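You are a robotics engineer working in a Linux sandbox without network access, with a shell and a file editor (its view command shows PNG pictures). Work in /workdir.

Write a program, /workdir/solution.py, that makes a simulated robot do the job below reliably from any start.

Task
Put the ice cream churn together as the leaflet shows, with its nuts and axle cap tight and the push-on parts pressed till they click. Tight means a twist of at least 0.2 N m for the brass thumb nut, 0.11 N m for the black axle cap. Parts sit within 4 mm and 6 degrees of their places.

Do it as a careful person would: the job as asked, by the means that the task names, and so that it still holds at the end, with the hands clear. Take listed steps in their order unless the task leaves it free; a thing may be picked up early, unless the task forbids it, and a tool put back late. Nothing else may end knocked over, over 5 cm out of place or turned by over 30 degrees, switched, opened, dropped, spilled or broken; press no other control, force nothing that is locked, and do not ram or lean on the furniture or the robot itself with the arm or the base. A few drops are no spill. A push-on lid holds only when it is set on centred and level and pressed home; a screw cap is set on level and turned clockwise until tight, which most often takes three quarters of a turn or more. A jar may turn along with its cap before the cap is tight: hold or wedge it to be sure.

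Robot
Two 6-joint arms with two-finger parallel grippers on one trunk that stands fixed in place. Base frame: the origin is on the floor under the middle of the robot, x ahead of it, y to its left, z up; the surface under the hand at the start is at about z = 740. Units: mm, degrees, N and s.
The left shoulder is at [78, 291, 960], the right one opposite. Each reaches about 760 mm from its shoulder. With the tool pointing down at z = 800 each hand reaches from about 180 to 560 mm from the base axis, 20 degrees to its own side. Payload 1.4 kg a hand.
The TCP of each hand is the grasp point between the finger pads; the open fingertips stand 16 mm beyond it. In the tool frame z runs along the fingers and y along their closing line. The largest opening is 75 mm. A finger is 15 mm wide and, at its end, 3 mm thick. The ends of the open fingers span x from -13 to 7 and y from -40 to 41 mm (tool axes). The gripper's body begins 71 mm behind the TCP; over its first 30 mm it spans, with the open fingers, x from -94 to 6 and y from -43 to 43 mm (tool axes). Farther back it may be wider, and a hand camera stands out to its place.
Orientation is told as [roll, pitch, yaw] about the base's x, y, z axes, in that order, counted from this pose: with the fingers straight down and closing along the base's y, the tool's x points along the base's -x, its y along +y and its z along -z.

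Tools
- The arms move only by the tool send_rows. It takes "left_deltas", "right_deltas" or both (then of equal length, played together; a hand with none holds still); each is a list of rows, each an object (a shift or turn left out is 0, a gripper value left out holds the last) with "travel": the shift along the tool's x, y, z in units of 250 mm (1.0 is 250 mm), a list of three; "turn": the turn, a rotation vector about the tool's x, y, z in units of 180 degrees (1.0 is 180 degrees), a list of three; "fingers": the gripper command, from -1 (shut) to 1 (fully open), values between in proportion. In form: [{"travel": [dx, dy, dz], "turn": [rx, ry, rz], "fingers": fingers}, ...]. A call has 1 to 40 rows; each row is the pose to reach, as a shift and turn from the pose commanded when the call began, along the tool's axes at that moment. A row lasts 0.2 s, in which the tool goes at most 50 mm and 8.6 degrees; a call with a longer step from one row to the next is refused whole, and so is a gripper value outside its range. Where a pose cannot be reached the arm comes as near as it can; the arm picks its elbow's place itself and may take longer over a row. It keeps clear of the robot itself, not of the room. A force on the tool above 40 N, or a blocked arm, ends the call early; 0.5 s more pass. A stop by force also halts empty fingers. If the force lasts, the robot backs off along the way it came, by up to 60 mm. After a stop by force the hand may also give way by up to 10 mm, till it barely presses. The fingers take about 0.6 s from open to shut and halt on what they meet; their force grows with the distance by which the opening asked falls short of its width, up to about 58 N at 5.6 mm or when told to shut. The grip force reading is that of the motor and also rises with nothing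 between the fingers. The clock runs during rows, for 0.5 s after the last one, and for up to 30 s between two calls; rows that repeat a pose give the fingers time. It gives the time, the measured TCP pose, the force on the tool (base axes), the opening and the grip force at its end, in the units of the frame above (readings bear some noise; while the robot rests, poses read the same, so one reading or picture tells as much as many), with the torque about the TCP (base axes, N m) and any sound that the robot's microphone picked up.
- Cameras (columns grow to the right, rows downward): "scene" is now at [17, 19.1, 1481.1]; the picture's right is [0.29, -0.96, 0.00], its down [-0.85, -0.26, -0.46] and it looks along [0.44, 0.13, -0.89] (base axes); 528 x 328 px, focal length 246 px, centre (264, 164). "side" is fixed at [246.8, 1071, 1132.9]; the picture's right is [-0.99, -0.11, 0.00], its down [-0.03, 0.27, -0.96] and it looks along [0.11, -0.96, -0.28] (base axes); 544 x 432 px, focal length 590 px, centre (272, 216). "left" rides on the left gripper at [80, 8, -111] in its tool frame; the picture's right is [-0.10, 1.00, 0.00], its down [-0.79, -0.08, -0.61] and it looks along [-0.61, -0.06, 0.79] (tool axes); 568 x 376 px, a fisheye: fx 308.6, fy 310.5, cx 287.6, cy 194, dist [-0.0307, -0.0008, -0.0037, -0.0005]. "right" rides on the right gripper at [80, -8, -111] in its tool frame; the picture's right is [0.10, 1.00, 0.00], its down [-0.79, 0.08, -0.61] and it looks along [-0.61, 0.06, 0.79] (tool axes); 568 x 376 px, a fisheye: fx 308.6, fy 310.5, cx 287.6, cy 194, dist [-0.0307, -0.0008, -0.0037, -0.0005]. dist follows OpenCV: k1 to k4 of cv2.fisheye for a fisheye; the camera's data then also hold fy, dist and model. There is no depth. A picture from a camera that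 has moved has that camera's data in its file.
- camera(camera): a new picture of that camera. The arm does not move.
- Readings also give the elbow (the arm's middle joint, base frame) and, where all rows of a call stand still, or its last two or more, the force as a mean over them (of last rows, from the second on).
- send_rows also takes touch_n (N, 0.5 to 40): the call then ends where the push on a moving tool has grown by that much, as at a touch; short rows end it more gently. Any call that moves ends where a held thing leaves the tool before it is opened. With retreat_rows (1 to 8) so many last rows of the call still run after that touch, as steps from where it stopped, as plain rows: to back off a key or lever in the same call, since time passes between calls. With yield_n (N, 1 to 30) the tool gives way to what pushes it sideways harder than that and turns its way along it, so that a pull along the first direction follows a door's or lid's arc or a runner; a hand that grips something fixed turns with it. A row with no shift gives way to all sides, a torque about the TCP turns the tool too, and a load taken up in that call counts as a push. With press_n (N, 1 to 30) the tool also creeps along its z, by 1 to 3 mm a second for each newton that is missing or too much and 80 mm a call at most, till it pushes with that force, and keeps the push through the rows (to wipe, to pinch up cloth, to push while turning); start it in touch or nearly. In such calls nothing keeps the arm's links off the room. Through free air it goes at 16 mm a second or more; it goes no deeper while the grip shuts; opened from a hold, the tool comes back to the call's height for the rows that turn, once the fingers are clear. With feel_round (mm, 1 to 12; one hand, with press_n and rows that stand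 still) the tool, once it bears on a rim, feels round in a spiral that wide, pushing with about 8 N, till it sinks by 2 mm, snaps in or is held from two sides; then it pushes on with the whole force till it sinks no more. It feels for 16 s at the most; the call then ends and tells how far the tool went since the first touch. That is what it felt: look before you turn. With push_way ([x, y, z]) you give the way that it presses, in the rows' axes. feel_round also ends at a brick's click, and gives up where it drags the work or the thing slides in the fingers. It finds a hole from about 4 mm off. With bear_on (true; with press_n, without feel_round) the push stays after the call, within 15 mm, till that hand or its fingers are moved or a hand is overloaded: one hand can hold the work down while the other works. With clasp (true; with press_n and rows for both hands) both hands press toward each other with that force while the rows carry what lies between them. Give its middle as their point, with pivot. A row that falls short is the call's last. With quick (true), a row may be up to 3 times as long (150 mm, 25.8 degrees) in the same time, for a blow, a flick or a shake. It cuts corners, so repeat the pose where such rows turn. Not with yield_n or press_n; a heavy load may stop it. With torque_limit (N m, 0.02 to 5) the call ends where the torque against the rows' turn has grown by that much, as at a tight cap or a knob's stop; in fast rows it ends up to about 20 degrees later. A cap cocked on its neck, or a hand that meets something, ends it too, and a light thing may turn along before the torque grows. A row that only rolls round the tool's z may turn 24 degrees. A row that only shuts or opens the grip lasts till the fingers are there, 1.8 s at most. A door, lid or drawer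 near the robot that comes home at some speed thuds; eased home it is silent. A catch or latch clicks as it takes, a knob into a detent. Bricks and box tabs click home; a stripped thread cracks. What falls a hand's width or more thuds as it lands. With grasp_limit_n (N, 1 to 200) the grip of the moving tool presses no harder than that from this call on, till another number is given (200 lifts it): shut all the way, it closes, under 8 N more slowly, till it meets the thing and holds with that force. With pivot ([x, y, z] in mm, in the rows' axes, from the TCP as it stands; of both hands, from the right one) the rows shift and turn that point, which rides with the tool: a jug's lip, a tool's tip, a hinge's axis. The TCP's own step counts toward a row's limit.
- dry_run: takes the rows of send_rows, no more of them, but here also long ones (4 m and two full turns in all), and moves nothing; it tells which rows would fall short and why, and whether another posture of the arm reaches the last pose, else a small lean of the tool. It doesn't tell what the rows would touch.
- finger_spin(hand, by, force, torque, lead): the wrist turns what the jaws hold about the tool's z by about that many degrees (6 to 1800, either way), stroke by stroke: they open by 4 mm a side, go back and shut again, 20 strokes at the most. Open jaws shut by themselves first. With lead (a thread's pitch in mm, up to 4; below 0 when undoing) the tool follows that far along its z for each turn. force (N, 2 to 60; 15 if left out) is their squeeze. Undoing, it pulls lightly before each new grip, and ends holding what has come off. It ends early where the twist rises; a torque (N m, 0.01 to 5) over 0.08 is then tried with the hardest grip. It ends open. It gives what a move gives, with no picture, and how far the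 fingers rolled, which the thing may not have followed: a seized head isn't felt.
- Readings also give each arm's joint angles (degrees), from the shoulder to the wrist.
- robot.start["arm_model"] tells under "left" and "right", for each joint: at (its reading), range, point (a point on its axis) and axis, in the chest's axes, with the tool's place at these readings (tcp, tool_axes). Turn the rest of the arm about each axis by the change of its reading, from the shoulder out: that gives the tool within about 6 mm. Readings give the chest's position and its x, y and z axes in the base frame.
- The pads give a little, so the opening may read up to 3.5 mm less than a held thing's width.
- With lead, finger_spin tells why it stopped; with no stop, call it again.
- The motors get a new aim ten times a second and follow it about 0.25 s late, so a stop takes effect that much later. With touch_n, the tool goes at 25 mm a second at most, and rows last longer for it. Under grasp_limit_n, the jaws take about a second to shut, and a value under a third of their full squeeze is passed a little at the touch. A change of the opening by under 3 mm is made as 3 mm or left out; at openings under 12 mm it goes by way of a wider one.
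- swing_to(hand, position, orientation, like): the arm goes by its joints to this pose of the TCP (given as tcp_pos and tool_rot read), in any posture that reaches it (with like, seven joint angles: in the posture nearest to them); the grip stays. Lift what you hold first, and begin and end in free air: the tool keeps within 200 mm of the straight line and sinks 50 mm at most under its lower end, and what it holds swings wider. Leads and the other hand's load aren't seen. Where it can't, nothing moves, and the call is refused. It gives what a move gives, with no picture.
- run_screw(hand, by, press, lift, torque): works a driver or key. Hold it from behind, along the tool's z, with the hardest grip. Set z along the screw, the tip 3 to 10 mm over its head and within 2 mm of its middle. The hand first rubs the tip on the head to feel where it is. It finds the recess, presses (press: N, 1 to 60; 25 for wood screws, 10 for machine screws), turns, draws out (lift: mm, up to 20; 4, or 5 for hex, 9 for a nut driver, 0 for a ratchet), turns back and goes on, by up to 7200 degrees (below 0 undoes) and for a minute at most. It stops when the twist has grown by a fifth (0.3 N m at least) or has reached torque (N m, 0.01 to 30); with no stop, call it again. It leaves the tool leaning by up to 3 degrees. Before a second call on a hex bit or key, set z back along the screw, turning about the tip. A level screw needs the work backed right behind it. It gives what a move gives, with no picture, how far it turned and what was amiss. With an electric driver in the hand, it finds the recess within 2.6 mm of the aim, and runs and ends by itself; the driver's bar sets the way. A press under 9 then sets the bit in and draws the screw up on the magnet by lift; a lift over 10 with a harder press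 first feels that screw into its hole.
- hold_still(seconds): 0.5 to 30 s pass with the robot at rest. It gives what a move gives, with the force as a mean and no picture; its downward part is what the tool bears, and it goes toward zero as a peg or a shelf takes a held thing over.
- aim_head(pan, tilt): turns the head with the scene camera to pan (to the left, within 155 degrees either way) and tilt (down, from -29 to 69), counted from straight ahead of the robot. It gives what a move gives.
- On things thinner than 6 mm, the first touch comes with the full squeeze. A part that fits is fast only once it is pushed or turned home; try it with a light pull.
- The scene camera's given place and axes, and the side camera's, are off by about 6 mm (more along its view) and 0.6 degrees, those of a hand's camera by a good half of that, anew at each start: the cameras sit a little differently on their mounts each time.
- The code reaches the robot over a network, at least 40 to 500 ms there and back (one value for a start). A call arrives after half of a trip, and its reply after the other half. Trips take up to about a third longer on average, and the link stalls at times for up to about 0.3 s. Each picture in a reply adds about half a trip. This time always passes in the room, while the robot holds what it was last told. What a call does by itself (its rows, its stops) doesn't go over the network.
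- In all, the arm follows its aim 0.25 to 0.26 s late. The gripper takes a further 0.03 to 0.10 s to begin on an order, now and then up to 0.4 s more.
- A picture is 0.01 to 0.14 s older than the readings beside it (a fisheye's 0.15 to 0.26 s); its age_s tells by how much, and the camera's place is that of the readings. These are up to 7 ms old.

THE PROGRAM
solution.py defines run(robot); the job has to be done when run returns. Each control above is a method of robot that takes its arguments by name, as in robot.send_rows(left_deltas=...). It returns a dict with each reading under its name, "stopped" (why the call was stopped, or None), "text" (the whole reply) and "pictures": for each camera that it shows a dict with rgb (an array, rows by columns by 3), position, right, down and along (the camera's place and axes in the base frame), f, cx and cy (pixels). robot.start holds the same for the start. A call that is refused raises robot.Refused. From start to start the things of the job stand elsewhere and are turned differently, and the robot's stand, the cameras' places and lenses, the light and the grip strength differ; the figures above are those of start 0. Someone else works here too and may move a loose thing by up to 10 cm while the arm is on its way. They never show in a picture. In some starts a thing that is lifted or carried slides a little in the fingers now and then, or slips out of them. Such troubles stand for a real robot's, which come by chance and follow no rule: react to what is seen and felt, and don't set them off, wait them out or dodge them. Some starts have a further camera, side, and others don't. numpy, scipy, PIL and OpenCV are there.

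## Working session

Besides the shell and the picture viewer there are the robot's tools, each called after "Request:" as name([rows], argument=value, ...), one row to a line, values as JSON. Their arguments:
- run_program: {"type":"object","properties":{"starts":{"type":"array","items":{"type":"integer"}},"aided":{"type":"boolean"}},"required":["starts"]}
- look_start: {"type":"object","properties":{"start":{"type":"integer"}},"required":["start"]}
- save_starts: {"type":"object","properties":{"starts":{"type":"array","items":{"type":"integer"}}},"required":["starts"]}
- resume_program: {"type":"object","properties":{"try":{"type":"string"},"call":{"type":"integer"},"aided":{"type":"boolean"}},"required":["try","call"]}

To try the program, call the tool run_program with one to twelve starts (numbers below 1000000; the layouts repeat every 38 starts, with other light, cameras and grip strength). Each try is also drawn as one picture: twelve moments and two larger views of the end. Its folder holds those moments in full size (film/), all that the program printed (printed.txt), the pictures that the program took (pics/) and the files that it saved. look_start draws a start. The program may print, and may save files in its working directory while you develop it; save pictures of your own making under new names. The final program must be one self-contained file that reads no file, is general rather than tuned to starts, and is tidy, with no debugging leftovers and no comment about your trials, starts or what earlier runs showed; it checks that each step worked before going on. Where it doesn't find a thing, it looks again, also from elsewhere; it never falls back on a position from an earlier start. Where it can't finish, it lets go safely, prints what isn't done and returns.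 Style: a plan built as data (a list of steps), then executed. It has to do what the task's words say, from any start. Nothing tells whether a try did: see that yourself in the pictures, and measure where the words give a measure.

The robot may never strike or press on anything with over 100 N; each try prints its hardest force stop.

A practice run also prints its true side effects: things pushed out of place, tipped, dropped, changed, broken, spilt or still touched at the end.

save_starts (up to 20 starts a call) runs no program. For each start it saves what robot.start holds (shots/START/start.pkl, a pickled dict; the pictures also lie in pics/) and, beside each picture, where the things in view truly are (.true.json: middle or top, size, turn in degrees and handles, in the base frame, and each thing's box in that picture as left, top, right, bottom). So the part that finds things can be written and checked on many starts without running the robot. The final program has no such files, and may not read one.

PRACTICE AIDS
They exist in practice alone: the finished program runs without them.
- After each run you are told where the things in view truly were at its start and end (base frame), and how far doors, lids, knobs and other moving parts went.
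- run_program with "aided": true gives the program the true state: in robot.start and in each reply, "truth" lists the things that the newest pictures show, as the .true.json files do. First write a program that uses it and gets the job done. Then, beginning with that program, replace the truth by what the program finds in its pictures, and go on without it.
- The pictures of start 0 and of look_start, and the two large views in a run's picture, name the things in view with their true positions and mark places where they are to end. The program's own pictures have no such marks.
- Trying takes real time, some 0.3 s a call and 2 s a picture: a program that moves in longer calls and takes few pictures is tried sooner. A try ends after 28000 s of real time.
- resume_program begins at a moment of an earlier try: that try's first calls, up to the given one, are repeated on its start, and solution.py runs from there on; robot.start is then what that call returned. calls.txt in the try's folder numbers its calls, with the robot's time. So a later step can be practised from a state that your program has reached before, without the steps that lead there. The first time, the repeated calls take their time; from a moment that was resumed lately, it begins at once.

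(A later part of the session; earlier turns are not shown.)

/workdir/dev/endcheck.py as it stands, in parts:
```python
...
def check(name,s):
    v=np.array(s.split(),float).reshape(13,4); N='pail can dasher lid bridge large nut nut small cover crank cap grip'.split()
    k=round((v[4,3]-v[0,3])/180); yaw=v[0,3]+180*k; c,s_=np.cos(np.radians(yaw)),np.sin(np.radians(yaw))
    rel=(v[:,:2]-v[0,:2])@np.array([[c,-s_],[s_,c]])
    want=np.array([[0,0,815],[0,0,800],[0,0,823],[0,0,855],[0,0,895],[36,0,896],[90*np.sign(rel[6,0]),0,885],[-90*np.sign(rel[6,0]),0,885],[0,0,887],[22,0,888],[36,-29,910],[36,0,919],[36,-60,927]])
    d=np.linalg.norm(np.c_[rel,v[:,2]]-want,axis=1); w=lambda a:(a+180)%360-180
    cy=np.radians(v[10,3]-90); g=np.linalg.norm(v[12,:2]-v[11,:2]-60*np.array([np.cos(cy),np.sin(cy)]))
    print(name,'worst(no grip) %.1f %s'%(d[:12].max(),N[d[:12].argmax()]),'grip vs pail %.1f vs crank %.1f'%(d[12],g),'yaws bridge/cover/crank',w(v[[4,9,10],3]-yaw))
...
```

Request:
run_program(starts=[297,298,299,300,301,302,303,304,305,306,309,330])

```text
start 297: the program ran to its end; ended at 2043 s after 1092 calls; force stops 0; side effects: none; picture: runs/062_start297/film.png
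truly, at the start (base frame, mm): wooden churn pail middle [540.0, 36.0, 815.0], turned 38.0 degrees; cream can middle [567.0, 430.0, 798.0], turned -84.0 degrees; white dasher middle [607.0, 287.0, 817.0], turned -41.0 degrees; can lid middle [476.0, 359.0, 759.0], turned -84.0 degrees; green gear bridge middle [384.0, 349.0, 780.0], turned -84.0 degrees; large yellow gear middle [396.0, -197.0, 762.0], turned -25.0 degrees; brass thumb nut middle [337.0, -294.0, 750.0], turned 169.0 degrees; brass thumb nut middle [489.0, -198.0, 755.0], turned -44.0 degrees; small orange gear middle [396.0, -332.0, 753.0], turned -93.0 degrees; clear gear cover middle [475.0, -302.0, 757.0], turned -93.0 degrees; green crank middle [556.0, -229.0, 760.0], turned -3.0 degrees; black axle cap middle [538.0, -360.0, 756.0], turned -27.0 degrees; red crank grip middle [701.0, -146.0, 751.0], turned -99.0 degrees; blue gear board middle [499.0, -272.0, 745.0], turned -93.0 degrees; grey can board middle [484.0, 360.0, 747.0], turned -84.0 degrees
truly, at the end (base frame, mm): wooden churn pail middle [376.0, 8.0, 815.0], turned 39.0 degrees; cream can middle [375.0, 8.0, 800.0], turned -149.0 degrees; white dasher middle [374.0, 7.0, 823.0], turned -98.0 degrees; can lid middle [374.0, 8.0, 855.0], turned 151.0 degrees; green gear bridge middle [374.0, 8.0, 895.0], turned -141.0 degrees; large yellow gear middle [347.0, -14.0, 896.0], turned -150.0 degrees; brass thumb nut middle [306.0, -49.0, 885.0], turned -42.0 degrees; brass thumb nut middle [446.0, 65.0, 885.0], turned -57.0 degrees; small orange gear middle [374.0, 7.0, 887.0], turned -12.0 degrees; clear gear cover middle [357.0, -5.0, 888.0], turned -141.0 degrees; green crank middle [328.0, 8.0, 910.0], turned -140.0 degrees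; black axle cap middle [347.0, -14.0, 919.0], turned 10.0 degrees; red crank grip middle [307.0, 32.0, 927.0], turned 152.0 degrees; grey can board middle [484.0, 360.0, 747.0], turned -84.0 degrees; blue gear board middle [499.0, -272.0, 745.0], turned -93.0 degrees
lid: the left arm was stopped: stopped in row 5 (left hand): the held thing left the tool; the commanded pose is now the measured one
The churn is put together.

start 298: the program ran to its end; ended at 1878 s after 994 calls; force stops 0; side effects: none; picture: runs/062_start298/film.png
truly, at the start (base frame, mm): wooden churn pail middle [437.0, 184.0, 815.0], turned -69.0 degrees; cream can middle [562.0, 537.0, 798.0], turned -82.0 degrees; white dasher middle [579.0, 418.0, 817.0], turned -82.0 degrees; can lid middle [473.0, 464.0, 759.0], turned -82.0 degrees; green gear bridge middle [363.0, 530.0, 779.0], turned 95.0 degrees; large yellow gear middle [492.0, -159.0, 762.0], turned -170.0 degrees; brass thumb nut middle [493.0, -219.0, 755.0], turned -9.0 degrees; brass thumb nut middle [291.0, -48.0, 755.0], turned -123.0 degrees; small orange gear middle [344.0, -246.0, 753.0], turned -137.0 degrees; clear gear cover middle [418.0, -159.0, 757.0], turned -77.0 degrees; green crank middle [475.0, -66.0, 760.0], turned 13.0 degrees; black axle cap middle [309.0, -93.0, 756.0], turned 137.0 degrees; red crank grip middle [644.0, -36.0, 751.0], turned 35.0 degrees; grey can board middle [481.0, 465.0, 747.0], turned -82.0 degrees; blue gear board middle [433.0, -124.0, 745.0], turned -77.0 degrees
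truly, at the end (base frame, mm): wooden churn pail middle [334.0, 102.0, 815.0], turned -117.0 degrees; cream can middle [334.0, 103.0, 800.0], turned -177.0 degrees; white dasher middle [335.0, 101.0, 823.0], turned -116.0 degrees; can lid middle [335.0, 102.0, 855.0], turned -26.0 degrees; green gear bridge middle [334.0, 103.0, 895.0], turned 63.0 degrees; large yellow gear middle [350.0, 135.0, 896.0], turned -152.0 degrees; brass thumb nut middle [374.0, 182.0, 885.0], turned 92.0 degrees; brass thumb nut middle [294.0, 21.0, 885.0], turned -155.0 degrees; small orange gear middle [335.0, 101.0, 887.0], turned -125.0 degrees; clear gear cover middle [344.0, 123.0, 888.0], turned 63.0 degrees; green crank middle [376.0, 123.0, 910.0], turned 65.0 degrees; black axle cap middle [350.0, 135.0, 919.0], turned -99.0 degrees; red crank grip middle [405.0, 109.0, 927.0], turned 7.0 degrees; grey can board middle [481.0, 465.0, 747.0], turned -82.0 degrees
The churn is put together.

start 299: the program ran to its end; ended at 1978 s after 1122 calls; force stops 0; side effects: none; picture: runs/062_start299/film.png
truly, at the start (base frame, mm): wooden churn pail middle [462.0, 107.0, 815.0], turned 12.0 degrees; cream can middle [528.0, 527.0, 798.0], turned -83.0 degrees; white dasher middle [543.0, 408.0, 817.0], turned -83.0 degrees; can lid middle [438.0, 455.0, 759.0], turned -83.0 degrees; green gear bridge middle [294.0, 369.0, 774.0], turned 114.0 degrees; large yellow gear middle [420.0, -107.0, 762.0], turned -90.0 degrees; brass thumb nut middle [364.0, -73.0, 755.0], turned -142.0 degrees; brass thumb nut middle [344.0, -305.0, 750.0], turned -134.0 degrees; small orange gear middle [317.0, -183.0, 753.0], turned -79.0 degrees; clear gear cover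 middle [428.0, -233.0, 757.0], turned 173.0 degrees; green crank middle [500.0, -128.0, 760.0], turned 0.0 degrees; black axle cap middle [500.0, -235.0, 756.0], turned -90.0 degrees; red crank grip middle [560.0, -262.0, 760.0], turned 52.0 degrees; blue gear board middle [445.0, -175.0, 745.0], turned -90.0 degrees; grey can board middle [446.0, 456.0, 747.0], turned -83.0 degrees
truly, at the end (base frame, mm): wooden churn pail middle [333.0, 75.0, 815.0], turned 8.0 degrees; cream can middle [334.0, 76.0, 800.0], turned -145.0 degrees; white dasher middle [334.0, 75.0, 823.0], turned -127.0 degrees; can lid middle [333.0, 76.0, 855.0], turned -142.0 degrees; green gear bridge middle [332.0, 76.0, 895.0], turned 8.0 degrees; large yellow gear middle [368.0, 81.0, 896.0], turned -120.0 degrees; brass thumb nut middle [422.0, 88.0, 885.0], turned -147.0 degrees; brass thumb nut middle [244.0, 62.0, 885.0], turned 100.0 degrees; small orange gear middle [334.0, 75.0, 887.0], turned 72.0 degrees; clear gear cover middle [354.0, 79.0, 888.0], turned 8.0 degrees; green crank middle [371.0, 52.0, 910.0], turned 7.0 degrees; black axle cap middle [368.0, 81.0, 919.0], turned -78.0 degrees; red crank grip middle [375.0, 20.0, 927.0], turned -50.0 degrees; grey can board middle [446.0, 456.0, 747.0], turned -83.0 degrees; blue gear board middle [445.0, -175.0, 745.0], turned -90.0 degrees
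bridge: the left arm was stopped: stopped in row 6 (left hand): the held thing left the tool; the commanded pose is now the measured one
large gear: the large gear has moved
The churn is put together.

start 300: the program ran to its end; ended at 2570 s after 1129 calls; force stops 0; side effects: none; picture: runs/062_start300/film.png
truly, at the start (base frame, mm): wooden churn pail middle [569.0, -9.0, 815.0], turned -116.0 degrees; cream can middle [637.0, 351.0, 798.0], turned -104.0 degrees; white dasher middle [614.0, 211.0, 818.0], turned -136.0 degrees; can lid middle [527.0, 316.0, 759.0], turned -104.0 degrees; green gear bridge middle [388.0, 289.0, 778.0], turned -94.0 degrees; large yellow gear middle [424.0, -231.0, 762.0], turned 32.0 degrees; brass thumb nut middle [343.0, -201.0, 755.0], turned 147.0 degrees; brass thumb nut middle [531.0, -382.0, 755.0], turned 97.0 degrees; small orange gear middle [385.0, -385.0, 753.0], turned -63.0 degrees; clear gear cover middle [456.0, -326.0, 757.0], turned -83.0 degrees; green crank middle [363.0, -291.0, 760.0], turned 8.0 degrees; black axle cap middle [521.0, -334.0, 756.0], turned -83.0 degrees; red crank grip middle [734.0, -248.0, 751.0], turned -114.0 degrees; blue gear board middle [474.0, -293.0, 745.0], turned -83.0 degrees; grey can board middle [535.0, 314.0, 747.0], turned -104.0 degrees
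truly, at the end (base frame, mm): wooden churn pail middle [378.0, -2.0, 815.0], turned -119.0 degrees; cream can middle [377.0, -1.0, 800.0], turned -138.0 degrees; white dasher middle [378.0, -1.0, 823.0], turned 180.0 degrees; can lid middle [377.0, -1.0, 855.0], turned 154.0 degrees; green gear bridge middle [378.0, -2.0, 895.0], turned 60.0 degrees; large yellow gear middle [396.0, 30.0, 896.0], turned 23.0 degrees; brass thumb nut middle [422.0, 76.0, 885.0], turned 88.0 degrees; brass thumb nut middle [334.0, -81.0, 885.0], turned -30.0 degrees; small orange gear middle [378.0, -1.0, 887.0], turned 21.0 degrees; clear gear cover middle [389.0, 17.0, 888.0], turned 60.0 degrees; green crank middle [422.0, 16.0, 910.0], turned 61.0 degrees; black axle cap middle [396.0, 29.0, 919.0], turned -31.0 degrees; red crank grip middle [450.0, 0.0, 927.0], turned -96.0 degrees; blue gear board middle [474.0, -293.0, 745.0], turned -83.0 degrees
nut: the right arm was stopped: stopped in row 1 (right hand): the held thing left the tool; the commanded pose is now the measured one
grip: the fingers did not get to the grip
The churn is put together.

start 301: the program ran to its end; ended at 1777 s after 963 calls; force stops 0; side effects: none; picture: runs/062_start301/film.png
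truly, at the start (base frame, mm): wooden churn pail middle [515.0, 25.0, 815.0], turned 130.0 degrees; cream can middle [655.0, 342.0, 790.0], turned 34.0 degrees; white dasher middle [530.0, 299.0, 817.0], turned -87.0 degrees; can lid middle [468.0, 429.0, 759.0], turned 120.0 degrees; green gear bridge middle [337.0, 348.0, 780.0], turned -87.0 degrees; large yellow gear middle [437.0, -206.0, 762.0], turned -96.0 degrees; brass thumb nut middle [346.0, -179.0, 755.0], turned 134.0 degrees; brass thumb nut middle [326.0, -334.0, 755.0], turned -18.0 degrees; small orange gear middle [352.0, -384.0, 753.0], turned 116.0 degrees; clear gear cover middle [420.0, -315.0, 757.0], turned -90.0 degrees; green crank middle [496.0, -238.0, 760.0], turned 0.0 degrees; black axle cap middle [560.0, -383.0, 756.0], turned -70.0 degrees; red crank grip middle [531.0, -300.0, 760.0], turned -20.0 degrees; blue gear board middle [442.0, -284.0, 745.0], turned -90.0 degrees; grey can board middle [437.0, 354.0, 747.0], turned -87.0 degrees
truly, at the end (base frame, mm): wooden churn pail middle [375.0, -2.0, 815.0], turned 130.0 degrees; cream can middle [375.0, -2.0, 800.0], turned 9.0 degrees; white dasher middle [373.0, -1.0, 823.0], turned -143.0 degrees; can lid middle [374.0, -2.0, 855.0], turned 37.0 degrees; green gear bridge middle [375.0, -1.0, 895.0], turned -50.0 degrees; large yellow gear middle [398.0, -29.0, 896.0], turned -128.0 degrees; brass thumb nut middle [433.0, -71.0, 885.0], turned 16.0 degrees; brass thumb nut middle [318.0, 67.0, 885.0], turned 137.0 degrees; small orange gear middle [373.0, -1.0, 887.0], turned -7.0 degrees; clear gear cover middle [389.0, -18.0, 888.0], turned -50.0 degrees; green crank middle [377.0, -48.0, 910.0], turned -48.0 degrees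; black axle cap middle [398.0, -29.0, 919.0], turned 4.0 degrees; red crank grip middle [353.0, -69.0, 927.0], turned -147.0 degrees; grey can board middle [437.0, 354.0, 747.0], turned -87.0 degrees; blue gear board middle [442.0, -284.0, 745.0], turned -90.0 degrees
The churn is put together.

start 302: the program ran to its end; ended at 2127 s after 1007 calls; force stops 0; side effects: none; picture: runs/062_start302/film.png
truly, at the start (base frame, mm): wooden churn pail middle [586.0, 108.0, 815.0], turned 117.0 degrees; cream can middle [599.0, 490.0, 799.0], turned 92.0 degrees; white dasher middle [578.0, 396.0, 817.0], turned -94.0 degrees; can lid middle [485.0, 464.0, 759.0], turned -94.0 degrees; green gear bridge middle [393.0, 471.0, 780.0], turned -94.0 degrees; large yellow gear middle [457.0, -126.0, 762.0], turned -94.0 degrees; brass thumb nut middle [411.0, -82.0, 755.0], turned -179.0 degrees; brass thumb nut middle [359.0, -194.0, 755.0], turned -118.0 degrees; small orange gear middle [353.0, -93.0, 753.0], turned 108.0 degrees; clear gear cover middle [452.0, -225.0, 757.0], turned -94.0 degrees; green crank middle [535.0, -153.0, 760.0], turned -4.0 degrees; black axle cap middle [529.0, -301.0, 756.0], turned 32.0 degrees; red crank grip middle [691.0, -174.0, 751.0], turned 26.0 degrees; blue gear board middle [477.0, -196.0, 745.0], turned -94.0 degrees
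truly, at the end (base frame, mm): wooden churn pail middle [390.0, 70.0, 815.0], turned 56.0 degrees; cream can middle [390.0, 71.0, 800.0], turned -1.0 degrees; white dasher middle [389.0, 73.0, 823.0], turned -134.0 degrees; can lid middle [390.0, 72.0, 855.0], turned -157.0 degrees; green gear bridge middle [389.0, 71.0, 895.0], turned -124.0 degrees; large yellow gear middle [370.0, 41.0, 896.0], turned 140.0 degrees; brass thumb nut middle [440.0, 145.0, 885.0], turned -46.0 degrees; brass thumb nut middle [341.0, -5.0, 885.0], turned -137.0 degrees; small orange gear middle [389.0, 73.0, 887.0], turned -21.0 degrees; clear gear cover middle [377.0, 53.0, 888.0], turned -123.0 degrees; green crank middle [345.0, 57.0, 910.0], turned -122.0 degrees; black axle cap middle [370.0, 41.0, 919.0], turned -63.0 degrees; red crank grip middle [318.0, 74.0, 927.0], turned 94.0 degrees; grey can board middle [493.0, 463.0, 747.0], turned -94.0 degrees
The churn is put together.

start 303: the program ran to its end; ended at 2334 s after 1127 calls; force stops 0; side effects: none; picture: runs/062_start303/film.png
truly, at the start (base frame, mm): wooden churn pail middle [484.0, 172.0, 815.0], turned -24.0 degrees; cream can middle [626.0, 523.0, 798.0], turned -87.0 degrees; white dasher middle [650.0, 413.0, 818.0], turned -103.0 degrees; can lid middle [531.0, 457.0, 759.0], turned -87.0 degrees; green gear bridge middle [440.0, 452.0, 780.0], turned -87.0 degrees; large yellow gear middle [470.0, -57.0, 762.0], turned -90.0 degrees; brass thumb nut middle [388.0, -29.0, 755.0], turned -84.0 degrees; brass thumb nut middle [334.0, -56.0, 750.0], turned -83.0 degrees; small orange gear middle [374.0, -117.0, 753.0], turned -92.0 degrees; clear gear cover middle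 [475.0, -174.0, 757.0], turned 90.0 degrees; green crank middle [550.0, -79.0, 760.0], turned 0.0 degrees; black axle cap middle [383.0, -228.0, 756.0], turned -65.0 degrees; red crank grip middle [694.0, -65.0, 752.0], turned 75.0 degrees; grey can board middle [539.0, 458.0, 747.0], turned -87.0 degrees; blue gear board middle [495.0, -125.0, 745.0], turned -90.0 degrees
truly, at the end (base frame, mm): wooden churn pail middle [381.0, 119.0, 815.0], turned 33.0 degrees; cream can middle [380.0, 120.0, 800.0], turned -81.0 degrees; white dasher middle [380.0, 121.0, 823.0], turned 168.0 degrees; can lid middle [379.0, 120.0, 855.0], turned 18.0 degrees; green gear bridge middle [380.0, 119.0, 895.0], turned -147.0 degrees; large yellow gear middle [349.0, 99.0, 896.0], turned 154.0 degrees; brass thumb nut middle [306.0, 69.0, 885.0], turned -68.0 degrees; brass thumb nut middle [456.0, 168.0, 885.0], turned -28.0 degrees; small orange gear middle [380.0, 121.0, 887.0], turned 154.0 degrees; clear gear cover middle [361.0, 107.0, 888.0], turned -147.0 degrees; green crank middle [334.0, 123.0, 910.0], turned -147.0 degrees; black axle cap middle [350.0, 99.0, 919.0], turned 18.0 degrees; red crank grip middle [316.0, 150.0, 927.0], turned -34.0 degrees; grey can board middle [539.0, 458.0, 747.0], turned -87.0 degrees
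grip: the fingers did not get to the grip
grip: the right arm was stopped: out of reach
The churn is put together.

start 304: the program ran to its end; ended at 1842 s after 1002 calls; force stops 0; side effects: none; picture: runs/062_start304/film.png
truly, at the start (base frame, mm): wooden churn pail middle [435.0, 212.0, 815.0], turned 180.0 degrees; cream can middle [455.0, 529.0, 798.0], turned -80.0 degrees; white dasher middle [475.0, 411.0, 817.0], turned -80.0 degrees; can lid middle [369.0, 453.0, 759.0], turned -80.0 degrees; green gear bridge middle [236.0, 437.0, 775.0], turned -81.0 degrees; large yellow gear middle [225.0, -57.0, 762.0], turned -121.0 degrees; brass thumb nut middle [210.0, -155.0, 755.0], turned -62.0 degrees; brass thumb nut middle [261.0, -257.0, 750.0], turned -64.0 degrees; small orange gear middle [453.0, -222.0, 753.0], turned 143.0 degrees; clear gear cover middle [312.0, -157.0, 757.0], turned 85.0 degrees; green crank middle [392.0, -75.0, 760.0], turned 2.0 degrees; black axle cap middle [395.0, -182.0, 756.0], turned -88.0 degrees; red crank grip middle [594.0, -170.0, 752.0], turned -159.0 degrees; blue gear board middle [338.0, -124.0, 745.0], turned -88.0 degrees; grey can board middle [376.0, 454.0, 747.0], turned -80.0 degrees; churn leaflet middle [707.0, 176.0, 873.0], turned -79.0 degrees
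truly, at the end (base frame, mm): wooden churn pail middle [304.0, 98.0, 815.0], turned 179.0 degrees; cream can middle [304.0, 99.0, 800.0], turned 174.0 degrees; white dasher middle [304.0, 98.0, 823.0], turned -135.0 degrees; can lid middle [303.0, 98.0, 855.0], turned -121.0 degrees; green gear bridge middle [304.0, 99.0, 895.0], turned -1.0 degrees; large yellow gear middle [341.0, 98.0, 896.0], turned 13.0 degrees; brass thumb nut middle [214.0, 100.0, 885.0], turned 124.0 degrees; brass thumb nut middle [394.0, 95.0, 885.0], turned 131.0 degrees; small orange gear middle [304.0, 98.0, 887.0], turned -141.0 degrees; clear gear cover middle [326.0, 98.0, 888.0], turned -1.0 degrees; green crank middle [340.0, 69.0, 910.0], turned -2.0 degrees; black axle cap middle [340.0, 98.0, 919.0], turned -86.0 degrees; red crank grip middle [339.0, 37.0, 927.0], turned -172.0 degrees; grey can board middle [376.0, 454.0, 747.0], turned -80.0 degrees; blue gear board middle [338.0, -124.0, 745.0], turned -88.0 degrees
The churn is put together.

start 305: the program ran to its end; ended at 1933 s after 979 calls; force stops 0; side effects: none; picture: runs/062_start305/film.png
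truly, at the start (base frame, mm): wooden churn pail middle [404.0, 84.0, 815.0], turned 110.0 degrees; cream can middle [601.0, 352.0, 794.0], turned 167.0 degrees; white dasher middle [483.0, 308.0, 817.0], turned -102.0 degrees; can lid middle [399.0, 387.0, 759.0], turned -102.0 degrees; green gear bridge middle [313.0, 439.0, 780.0], turned 83.0 degrees; large yellow gear middle [316.0, -224.0, 762.0], turned 75.0 degrees; brass thumb nut middle [440.0, -425.0, 750.0], turned -77.0 degrees; brass thumb nut middle [263.0, -233.0, 755.0], turned 5.0 degrees; small orange gear middle [282.0, -364.0, 753.0], turned -6.0 degrees; clear gear cover middle [382.0, -313.0, 757.0], turned 105.0 degrees; green crank middle [457.0, -245.0, 760.0], turned 4.0 degrees; black axle cap middle [309.0, -306.0, 756.0], turned -41.0 degrees; red crank grip middle [494.0, -335.0, 760.0], turned 84.0 degrees; blue gear board middle [406.0, -296.0, 745.0], turned -86.0 degrees; grey can board middle [407.0, 385.0, 747.0], turned -102.0 degrees
truly, at the end (base frame, mm): wooden churn pail middle [370.0, 69.0, 815.0], turned 117.0 degrees; cream can middle [370.0, 69.0, 800.0], turned 166.0 degrees; white dasher middle [369.0, 69.0, 823.0], turned -138.0 degrees; can lid middle [370.0, 68.0, 855.0], turned -111.0 degrees; green gear bridge middle [369.0, 70.0, 895.0], turned -63.0 degrees; large yellow gear middle [385.0, 37.0, 896.0], turned 45.0 degrees; brass thumb nut middle [410.0, -11.0, 885.0], turned -3.0 degrees; brass thumb nut middle [329.0, 149.0, 885.0], turned 157.0 degrees; small orange gear middle [369.0, 69.0, 887.0], turned 151.0 degrees; clear gear cover middle [379.0, 50.0, 888.0], turned -63.0 degrees; green crank middle [359.0, 25.0, 910.0], turned -64.0 degrees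; black axle cap middle [385.0, 37.0, 919.0], turned -68.0 degrees; red crank grip middle [330.0, 10.0, 927.0], turned 147.0 degrees; grey can board middle [407.0, 385.0, 747.0], turned -102.0 degrees; blue gear board middle [406.0, -296.0, 745.0], turned -86.0 degrees
The churn is put together.

start 306: the program ran to its end; ended at 1811 s after 997 calls; force stops 0; side effects: none; picture: runs/062_start306/film.png
truly, at the start (base frame, mm): wooden churn pail middle [449.0, 106.0, 815.0], turned -16.0 degrees; cream can middle [545.0, 486.0, 798.0], turned -85.0 degrees; white dasher middle [610.0, 276.0, 809.0], turned -115.0 degrees; can lid middle [442.0, 477.0, 759.0], turned 3.0 degrees; green gear bridge middle [361.0, 411.0, 780.0], turned -85.0 degrees; large yellow gear middle [420.0, -107.0, 762.0], turned -90.0 degrees; brass thumb nut middle [313.0, -104.0, 755.0], turned 140.0 degrees; brass thumb nut middle [419.0, -44.0, 750.0], turned 21.0 degrees; small orange gear middle [328.0, -278.0, 753.0], turned -111.0 degrees; clear gear cover middle [423.0, -206.0, 757.0], turned -90.0 degrees; green crank middle [500.0, -128.0, 760.0], turned 0.0 degrees; black axle cap middle [349.0, -229.0, 756.0], turned -85.0 degrees; red crank grip middle [511.0, -231.0, 760.0], turned -108.0 degrees; blue gear board middle [445.0, -175.0, 745.0], turned -90.0 degrees; grey can board middle [461.0, 419.0, 747.0], turned -85.0 degrees
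truly, at the end (base frame, mm): wooden churn pail middle [339.0, 69.0, 815.0], turned -20.0 degrees; cream can middle [338.0, 70.0, 800.0], turned -150.0 degrees; white dasher middle [337.0, 69.0, 823.0], turned -138.0 degrees; can lid middle [337.0, 70.0, 855.0], turned -49.0 degrees; green gear bridge middle [338.0, 70.0, 895.0], turned 160.0 degrees; large yellow gear middle [304.0, 83.0, 896.0], turned -64.0 degrees; brass thumb nut middle [254.0, 101.0, 885.0], turned -8.0 degrees; brass thumb nut middle [423.0, 38.0, 885.0], turned 20.0 degrees; small orange gear middle [337.0, 69.0, 887.0], turned 141.0 degrees; clear gear cover middle [317.0, 78.0, 888.0], turned 160.0 degrees; green crank middle [315.0, 110.0, 910.0], turned 158.0 degrees; black axle cap middle [304.0, 83.0, 919.0], turned -93.0 degrees; red crank grip middle [327.0, 139.0, 927.0], turned 71.0 degrees; grey can board middle [461.0, 419.0, 747.0], turned -85.0 degrees; blue gear board middle [445.0, -175.0, 745.0], turned -90.0 degrees
The churn is put together.

start 309: the program ran to its end; ended at 1809 s after 1000 calls; force stops 0; side effects: none; picture: runs/062_start309/film.png
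truly, at the start (base frame, mm): wooden churn pail middle [401.0, 103.0, 815.0], turned -115.0 degrees; cream can middle [466.0, 512.0, 798.0], turned -81.0 degrees; white dasher middle [558.0, 309.0, 809.0], turned -52.0 degrees; can lid middle [379.0, 438.0, 759.0], turned -81.0 degrees; green gear bridge middle [279.0, 376.0, 779.0], turned -78.0 degrees; large yellow gear middle [277.0, -248.0, 762.0], turned 67.0 degrees; brass thumb nut middle [243.0, -150.0, 755.0], turned -151.0 degrees; brass thumb nut middle [293.0, -168.0, 755.0], turned 169.0 degrees; small orange gear middle [415.0, -244.0, 753.0], turned 49.0 degrees; clear gear cover middle [354.0, -239.0, 757.0], turned -92.0 degrees; green crank middle [434.0, -164.0, 760.0], turned -2.0 degrees; black axle cap middle [431.0, -298.0, 756.0], turned 80.0 degrees; red crank grip middle [584.0, -58.0, 751.0], turned 73.0 degrees; blue gear board middle [377.0, -209.0, 745.0], turned -92.0 degrees; grey can board middle [387.0, 439.0, 747.0], turned -81.0 degrees
truly, at the end (base frame, mm): wooden churn pail middle [354.0, 54.0, 815.0], turned -118.0 degrees; cream can middle [354.0, 56.0, 800.0], turned -167.0 degrees; white dasher middle [353.0, 55.0, 823.0], turned -89.0 degrees; can lid middle [353.0, 55.0, 855.0], turned -152.0 degrees; green gear bridge middle [355.0, 54.0, 895.0], turned 62.0 degrees; large yellow gear middle [372.0, 86.0, 896.0], turned -105.0 degrees; brass thumb nut middle [312.0, -25.0, 885.0], turned -84.0 degrees; brass thumb nut middle [396.0, 134.0, 885.0], turned -164.0 degrees; small orange gear middle [353.0, 55.0, 887.0], turned -92.0 degrees; clear gear cover middle [365.0, 74.0, 888.0], turned 62.0 degrees; green crank middle [398.0, 73.0, 910.0], turned 63.0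 degrees; black axle cap middle [372.0, 86.0, 919.0], turned 156.0 degrees; red crank grip middle [426.0, 58.0, 927.0], turned 61.0 degrees; grey can board middle [387.0, 439.0, 747.0], turned -81.0 degrees; blue gear board middle [377.0, -209.0, 745.0], turned -92.0 degrees
The churn is put together.

start 330: the program ran to its end; ended at 2095 s after 1015 calls; force stops 0; side effects: none; picture: runs/062_start330/film.png
truly, at the start (base frame, mm): wooden churn pail middle [403.0, 125.0, 815.0], turned -141.0 degrees; cream can middle [519.0, 500.0, 798.0], turned -84.0 degrees; white dasher middle [552.0, 376.0, 817.0], turned 39.0 degrees; can lid middle [427.0, 430.0, 759.0], turned -84.0 degrees; green gear bridge middle [293.0, 403.0, 777.0], turned -95.0 degrees; large yellow gear middle [353.0, -96.0, 762.0], turned -86.0 degrees; brass thumb nut middle [278.0, -99.0, 755.0], turned -86.0 degrees; brass thumb nut middle [257.0, -146.0, 755.0], turned 170.0 degrees; small orange gear middle [275.0, -210.0, 753.0], turned -128.0 degrees; clear gear cover middle [368.0, -191.0, 757.0], turned 90.0 degrees; green crank middle [434.0, -112.0, 760.0], turned 4.0 degrees; black axle cap middle [450.0, -249.0, 756.0], turned 169.0 degrees; red crank grip middle [604.0, -46.0, 751.0], turned 64.0 degrees; grey can board middle [435.0, 431.0, 747.0], turned -84.0 degrees; blue gear board middle [383.0, -162.0, 745.0], turned -86.0 degrees; churn leaflet middle [742.0, 191.0, 873.0], turned -90.0 degrees
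truly, at the end (base frame, mm): wooden churn pail middle [323.0, 72.0, 815.0], turned -145.0 degrees; cream can middle [324.0, 72.0, 800.0], turned -158.0 degrees; white dasher middle [323.0, 71.0, 823.0], turned 83.0 degrees; can lid middle [323.0, 72.0, 855.0], turned -155.0 degrees; green gear bridge middle [322.0, 72.0, 895.0], turned 35.0 degrees; large yellow gear middle [351.0, 93.0, 896.0], turned -101.0 degrees; brass thumb nut middle [397.0, 124.0, 885.0], turned 52.0 degrees; brass thumb nut middle [250.0, 20.0, 885.0], turned -39.0 degrees; small orange gear middle [323.0, 71.0, 887.0], turned 146.0 degrees; clear gear cover middle [340.0, 85.0, 888.0], turned 35.0 degrees; green crank middle [368.0, 69.0, 910.0], turned 36.0 degrees; black axle cap middle [351.0, 93.0, 919.0], turned -117.0 degrees; red crank grip middle [387.0, 44.0, 927.0], turned 1.0 degrees; grey can board middle [435.0, 431.0, 747.0], turned -84.0 degrees; blue gear board middle [383.0, -162.0, 745.0], turned -86.0 degrees
grip: the grip has moved
The churn is put together.
```

```bash
cd /workdir && cat dev/endcheck.py && head -8 dev/end058.py && cat > dev/end062.py <<'EOF'
import sys; sys.path.insert(0,'/workdir/dev')
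from endcheck import check
D={
297:"376 8 815 39;375 8 800 -149;374 7 823 -98;374 8 855 151;374 8 895 -141;347 -14 896 -150;306 -49 885 -42;446 65 885 -57;374 7 887 -12;357 -5 888 -141;328 8 910 -140;347 -14 919 10;307 32 927 152",
298:"334 102 815 -117;334 103 800 -177;335 101 823 -116;335 102 855 -26;334 103 895 63;350 135 896 -152;374 182 885 92;294 21 885 -155;335 101 887 -125;344 123 888 63;376 123 910 65;350 135 919 -99;405 109 927 7",
299:"333 75 815 8;334 76 800 -145;334 75 823 -127;333 76 855 -142;332 76 895 8;368 81 896 -120;422 88 885 -147;244 62 885 100;334 75 887 72;354 79 888 8;371 52 910 7;368 81 919 -78;375 20 927 -50",
300:"378 -2 815 -119;377 -1 800 -138;378 -1 823 180;377 -1 855 154;378 -2 895 60;396 30 896 23;422 76 885 88;334 -81 885 -30;378 -1 887 21;389 17 888 60;422 16 910 61;396 29 919 -31;450 0 927 -96",
301:"375 -2 815 130;375 -2 800 9;373 -1 823 -143;374 -2 855 37;375 -1 895 -50;398 -29 896 -128;433 -71 885 16;318 67 885 137;373 -1 887 -7;389 -18 888 -50;377 -48 910 -48;398 -29 919 4;353 -69 927 -147",
302:"390 70 815 56;390 71 800 -1;389 73 823 -134;390 72 855 -157;389 71 895 -124;370 41 896 140;440 145 885 -46;341 -5 885 -137;389 73 887 -21;377 53 888 -123;345 57 910 -122;370 41 919 -63;318 74 927 94",
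303:"381 119 815 33;380 120 800 -81;380 121 823 168;379 120 855 18;380 119 895 -147;349 99 896 154;306 69 885 -68;456 168 885 -28;380 121 887 154;361 107 888 -147;334 123 910 -147;350 99 919 18;316 150 927 -34",
304:"304 98 815 179;304 99 800 174;304 98 823 -135;303 98 855 -121;304 99 895 -1;341 98 896 13;214 100 885 124;394 95 885 131;304 98 887 -141;326 98 888 -1;340 69 910 -2;340 98 919 -86;339 37 927 -172",
305:"370 69 815 117;370 69 800 166;369 69 823 -138;370 68 855 -111;369 70 895 -63;385 37 896 45;410 -11 885 -3;329 149 885 157;369 69 887 151;379 50 888 -63;359 25 910 -64;385 37 919 -68;330 10 927 147",
306:"339 69 815 -20;338 70 800 -150;337 69 823 -138;337 70 855 -49;338 70 895 160;304 83 896 -64;254 101 885 -8;423 38 885 20;337 69 887 141;317 78 888 160;315 110 910 158;304 83 919 -93;327 139 927 71",
309:"354 54 815 -118;354 56 800 -167;353 55 823 -89;353 55 855 -152;355 54 895 62;372 86 896 -105;312 -25 885 -84;396 134 885 -164;353 55 887 -92;365 74 888 62;398 73 910 63;372 86 919 156;426 58 927 61",
330:"323 72 815 -145;324 72 800 -158;323 71 823 83;323 72 855 -155;322 72 895 35;351 93 896 -101;397 124 885 52;250 20 885 -39;323 71 887 146;340 85 888 35;368 69 910 36;351 93 919 -117;387 44 927 1",
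}
for k,v in D.items(): check(k, v.replace(';', SEP) if (SEP:=sys.argv[1] if len(sys.argv)>1 else ';') else v)
EOF
python3 dev/end062.py ';' 2>&1 | tail -30; for s in 297 299 300 303 330; do echo == $s; cat runs/062_start$s/printed.txt; done
```

```text
import numpy as np,sys
# pail can dasher lid bridge large nut nut small cover crank cap grip : x y z yaw
def check(name,s):
    v=np.array(s.split(),float).reshape(13,4); N='pail can dasher lid bridge large nut nut small cover crank cap grip'.split()
    k=round((v[4,3]-v[0,3])/180); yaw=v[0,3]+180*k; c,s_=np.cos(np.radians(yaw)),np.sin(np.radians(yaw))
    rel=(v[:,:2]-v[0,:2])@np.array([[c,-s_],[s_,c]])
    want=np.array([[0,0,815],[0,0,800],[0,0,823],[0,0,855],[0,0,895],[36,0,896],[90*np.sign(rel[6,0]),0,885],[-90*np.sign(rel[6,0]),0,885],[0,0,887],[22,0,888],[36,-29,910],[36,0,919],[36,-60,927]])
    d=np.linalg.norm(np.c_[rel,v[:,2]]-want,axis=1); w=lambda a:(a+180)%360-180
    cy=np.radians(v[10,3]-90); g=np.linalg.norm(v[12,:2]-v[11,:2]-60*np.array([np.cos(cy),np.sin(cy)]))
    print(name,'worst(no grip) %.1f %s'%(d[:12].max(),N[d[:12].argmax()]),'grip vs pail %.1f vs crank %.1f'%(d[12],g),'yaws bridge/cover/crank',w(v[[4,9,10],3]-yaw))
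if __name__=='__main__':
  D={248:'366 36 815 -137 366 37 800 0 365 35 823 0 366 35 855 0 366 35 895 -137 340 10 896 0 300 -26 885 0 431 97 885 0 365 35 887 0 350 20 888 -137 321 32 910 -139 340 10 919 0 300 56 927 0',
249:'336 71 815 -139 336 72 800 0 335 72 823 0 335 71 855 0 334 71 895 41 361 94 896 0 268 11 885 0 403 130 885 0 335 72 887 0 351 85 888 41 381 73 910 43 362 95 919 0 403 50 927 0',
250:'383 5 815 16 383 4 800 0 381 4 823 0 382 4 855 0 382 5 895 15 417 14 896 0 470 29 885 0 296 -20 885 0 381 4 887 0 403 11 888 15 425 -14 910 16 417 14 919 0 433 -44 927 0',
251:'382 56 815 34 382 55 800 0 381 56 823 0 381 56 855 0 382 55 895 -146 352 35 896 0 457 106 885 0 307 6 885 0 381 56 887 0 363 42 888 -147 334 58 910 -143 352 35 919 0 315 83 927 0',
252:'318 63 815 123 317 63 800 0 317 63 823 0 317 63 855 0 318 64 895 123 299 94 896 0 269 138 885 0 367 -13 885 0 317 63 887 0 306 83 888 123 323 110 910 123 299 94 919 0 350 127 927 0',
253:'340 80 815 -52 340 80 800 0 339 79 823 0 340 79 855 0 340 81 895 127 318 110 896 0 285 151 885 0 395 9 885 0 339 79 887 0 326 98 888 127 340 129 910 131 318 110 919 0 364 149 927 0',
254:'323 71 815 -143 322 70 800 0 322 70 823 0 321 71 855 0 322 70 895 38 350 92 896 0 394 125 885 0 251 16 885 0 322 70 887 0 339 84 888 38 368 70 910 39 350 92 919 0 389 45 927 0',
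255:'406 -24 815 -177 406 -23 800 0 406 -24 823 0 406 -23 855 0 407 -23 895 -177 371 -25 896 0 496 -19 885 0 316 -29 885 0 406 -24 887 0 385 -25 888 -177 371 4 910 -179 371 -25 919 0 370 36 927 0',
256:'367 148 815 -125 365 147 800 0 365 147 823 0 364 147 855 0 366 148 895 55 387 178 896 0 315 74 885 0 419 221 885 0 365 147 887 0 379 166 888 55 409 159 910 50 387 177 919 0 434 139 927 0',
257:'401 6 815 128 400 6 800 0 400 8 823 0 400 7 855 0 402 7 895 128 379 36 896 0 346 77 885 0 457 -65 885 0 400 8 887 0 388 25 888 129 403 53 910 125 379 36 919 0 429 71 927 0',
258:'304 170 815 -110 304 170 800 0 303 171 823 0 304 170 855 0 302 169 895 70 315 203 896 0 334 255 885 0 273 85 885 0 303 171 887 0 310 190 888 70 342 193 910 71 315 203 919 0 372 183 927 0',
259:'379 12 815 39 378 13 800 0 377 13 823 0 377 13 855 0 378 13 895 -141 350 -10 896 0 309 -45 885 0 448 69 885 0 377 13 887 0 361 -1 888 -141 332 13 910 -141 350 -10 919 0 312 38 927 0'}
  for k,s in D.items(): check(k,s)
import sys; sys.path.insert(0,'dev')
from endcheck import check
D={284:'396 4 815 170 396 3 800 0 396 3 823 0 395 4 855 0 395 5 895 170 360 11 896 0 485 -12 885 0 307 19 885 0 396 3 887 0 374 8 888 170 365 39 910 170 360 11 919 0 370 71 927 0',
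285:'382 22 815 53 381 23 800 0 381 23 823 0 381 23 855 0 382 23 895 52 404 52 896 0 437 94 885 0 327 -49 885 0 381 23 887 0 395 41 888 52 427 34 910 53 404 52 919 0 453 15 927 0',
286:'367 41 815 -133 366 41 800 0 366 40 823 0 366 41 855 0 366 40 895 -133 341 14 896 0 305 -25 885 0 429 106 885 0 366 40 887 0 351 24 888 -133 320 34 910 -132 341 14 919 0 296 55 927 0',
287:'340 76 815 -141 339 77 800 0 338 76 823 0 338 76 855 0 339 76 895 39 367 98 896 0 270 19 885 0 410 132 885 0 338 76 887 0 356 89 888 39 385 76 910 39 367 98 919 0 405 51 927 0',
288:'390 6 815 19 390 7 800 0 390 6 823 0 390 7 855 0 389 5 895 19 423 17 896 0 475 35 885 0 305 -23 885 0 390 6 887 0 410 13 888 19 434 -10 910 20 423 17 919 0 445 -40 927 0',
289:'382 56 815 39 381 56 800 0 381 55 823 0 381 56 855 0 381 56 895 -141 353 33 896 0 452 113 885 0 313 -1 885 0 381 55 887 0 364 42 888 -142 335 56 910 -142 353 33 919 0 316 81 927 0',
Traceback (most recent call last):
  File "/workdir/dev/end062.py", line 17, in <module>
    for k,v in D.items(): check(k, v.replace(';', SEP) if (SEP:=sys.argv[1] if len(sys.argv)>1 else ';') else v)
                          ~~~~~^^^^^^^^^^^^^^^^^^^^^^^^^^^^^^^^^^^^^^^^^^^^^^^^^^^^^^^^^^^^^^^^^^^^^^^^^^^^^^^^^
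  File "/workdir/dev/endcheck.py", line 4, in check
    v=np.array(s.split(),float).reshape(13,4); N='pail can dasher lid bridge large nut nut small cover crank cap grip'.split()
      ~~~~~~~~^^^^^^^^^^^^^^^^^
ValueError: could not convert string to float: '39;375'
== 297
lid: the left arm was stopped: stopped in row 5 (left hand): the held thing left the tool; the commanded pose is now the measured one
The churn is put together.
== 299
bridge: the left arm was stopped: stopped in row 6 (left hand): the held thing left the tool; the commanded pose is now the measured one
large gear: the large gear has moved
The churn is put together.
== 300
nut: the right arm was stopped: stopped in row 1 (right hand): the held thing left the tool; the commanded pose is now the measured one
grip: the fingers did not get to the grip
The churn is put together.
== 303
grip: the fingers did not get to the grip
grip: the right arm was stopped: out of reach
The churn is put together.
== 330
grip: the grip has moved
The churn is put together.
```

View /workdir/runs/062_start330/film.png

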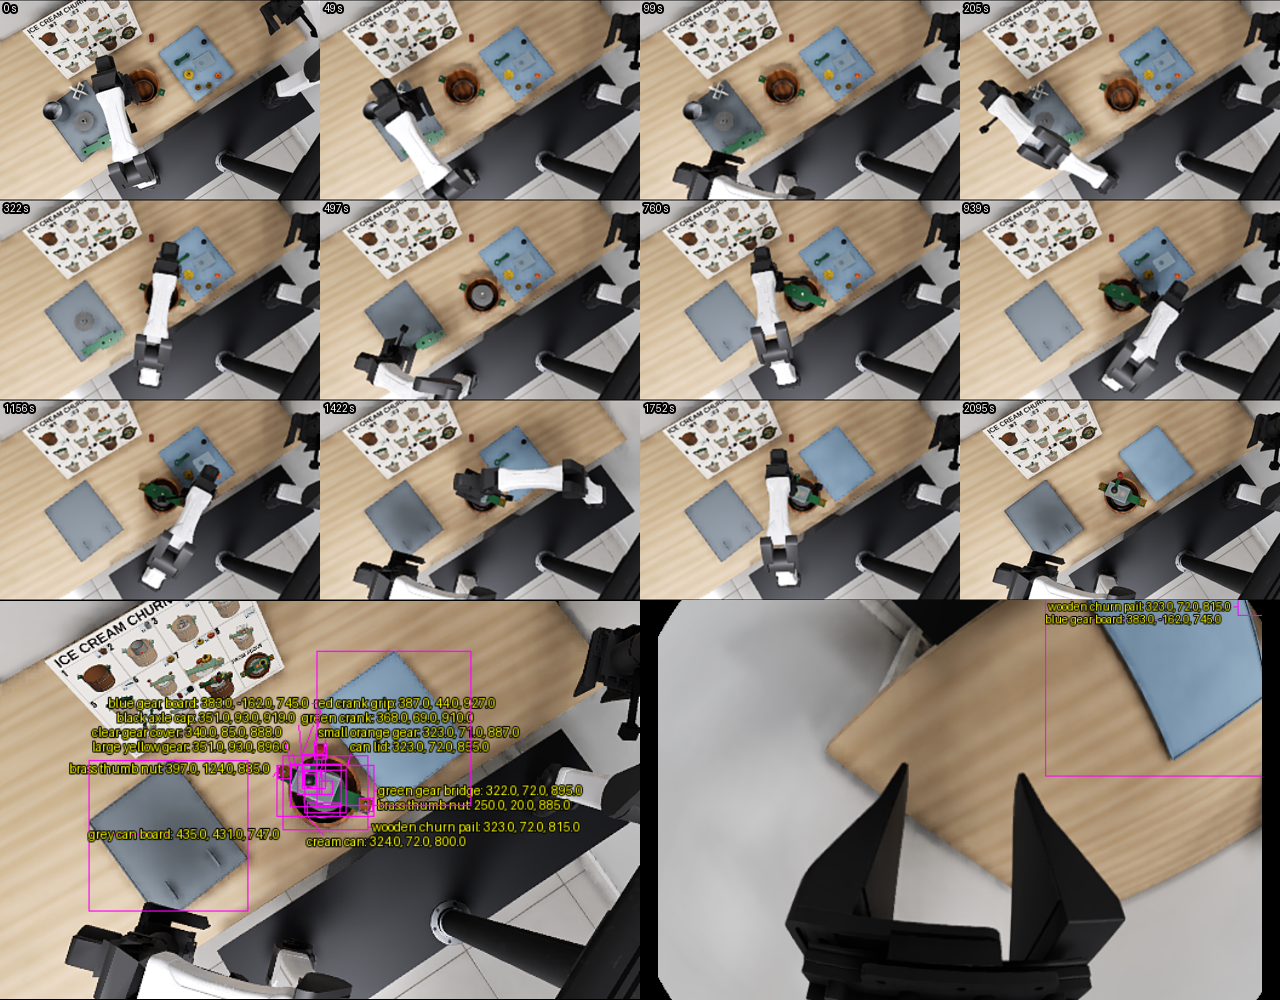

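View /workdir/runs/062_start300/film.png

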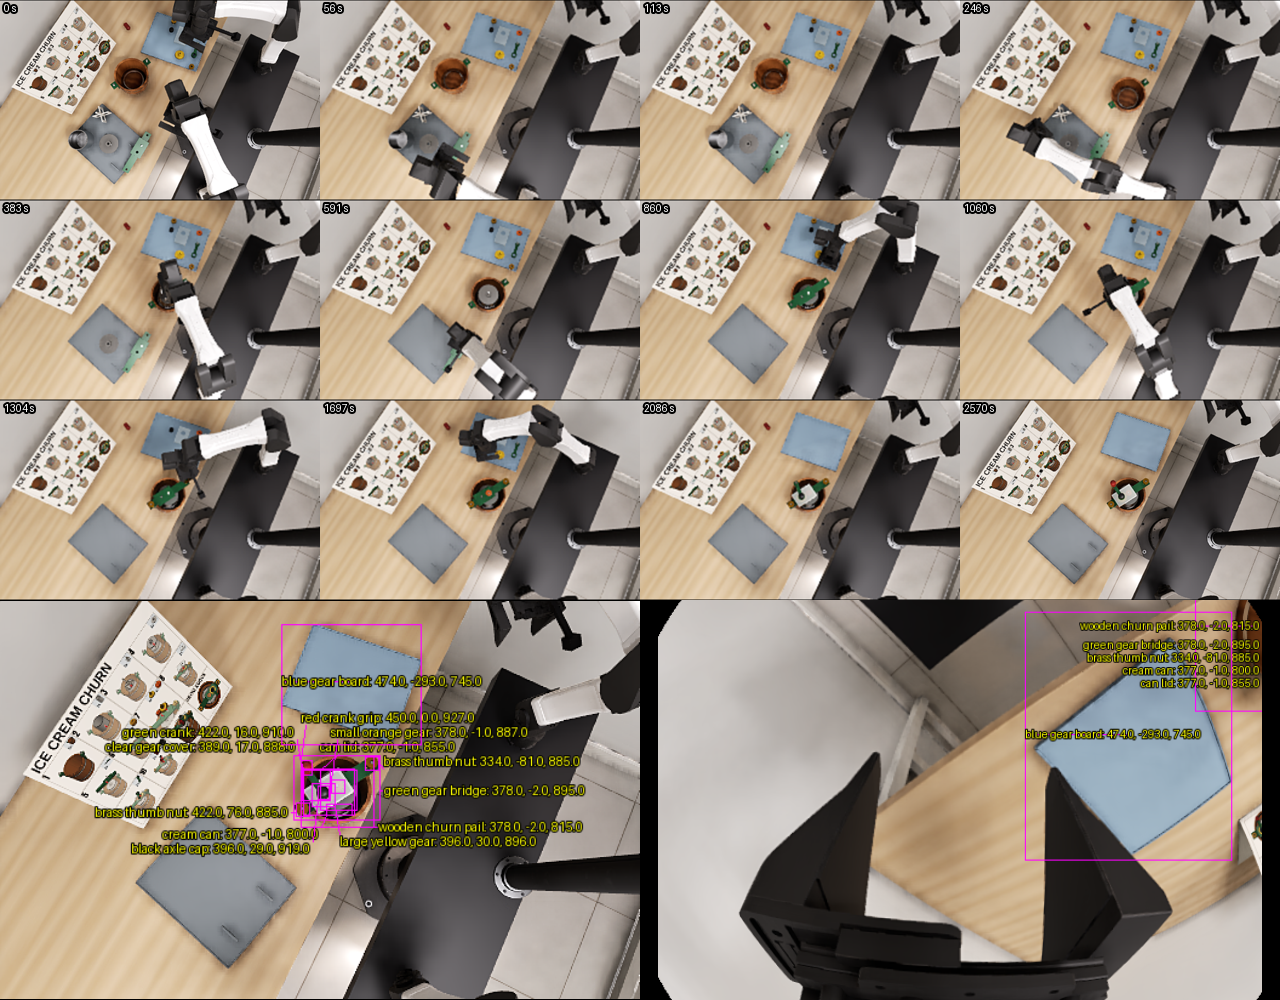

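```bash
cd /workdir && python3 dev/end062.py ' '; cmp solution.py final_061.py && echo same; ls runs/062_start330; for s in 297 298 299 300 301 302 303 304 305 306 309 330; do echo -n "$s: clicks "; grep -ci click runs/062_start$s/calls.txt; done; tail -3 runs/062_start330/calls.txt | cut -c1-300
```

```text
297 worst(no grip) 2.2 dasher grip vs pail 3.3 vs crank 1.4 yaws bridge/cover/crank [0. 0. 1.]
298 worst(no grip) 2.1 crank grip vs pail 2.5 vs crank 0.9 yaws bridge/cover/crank [0. 0. 2.]
299 worst(no grip) 1.8 crank grip vs pail 2.1 vs crank 1.5 yaws bridge/cover/crank [ 0.  0. -1.]
300 worst(no grip) 1.4 can grip vs pail 2.1 vs crank 1.5 yaws bridge/cover/crank [-1. -1.  0.]
301 worst(no grip) 2.2 dasher grip vs pail 1.2 vs crank 0.4 yaws bridge/cover/crank [0. 0. 2.]
302 worst(no grip) 3.2 dasher grip vs pail 2.1 vs crank 1.6 yaws bridge/cover/crank [0. 1. 2.]
303 worst(no grip) 2.2 dasher grip vs pail 2.1 vs crank 1.5 yaws bridge/cover/crank [0. 0. 0.]
304 worst(no grip) 1.4 nut grip vs pail 0.4 vs crank 1.5 yaws bridge/cover/crank [ 0.  0. -1.]
305 worst(no grip) 2.0 crank grip vs pail 2.9 vs crank 1.3 yaws bridge/cover/crank [ 0.  0. -1.]
306 worst(no grip) 2.2 lid grip vs pail 1.8 vs crank 0.6 yaws bridge/cover/crank [ 0.  0. -2.]
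309 worst(no grip) 2.0 can grip vs pail 2.2 vs crank 0.9 yaws bridge/cover/crank [0. 0. 1.]
330 worst(no grip) 1.5 large grip vs pail 0.5 vs crank 0.9 yaws bridge/cover/crank [0. 0. 1.]
same
calls.txt
film
film.png
pics
printed.txt
solution.py
297: clicks 0
298: clicks 0
299: clicks 0
300: clicks 0
301: clicks 0
302: clicks 0
303: clicks 0
304: clicks 0
305: clicks 0
306: clicks 0
309: clicks 0
330: clicks 0
1013 2088.9 s send_rows
1014 2089.2 s camera
1015 2095.1 s send_rows
```

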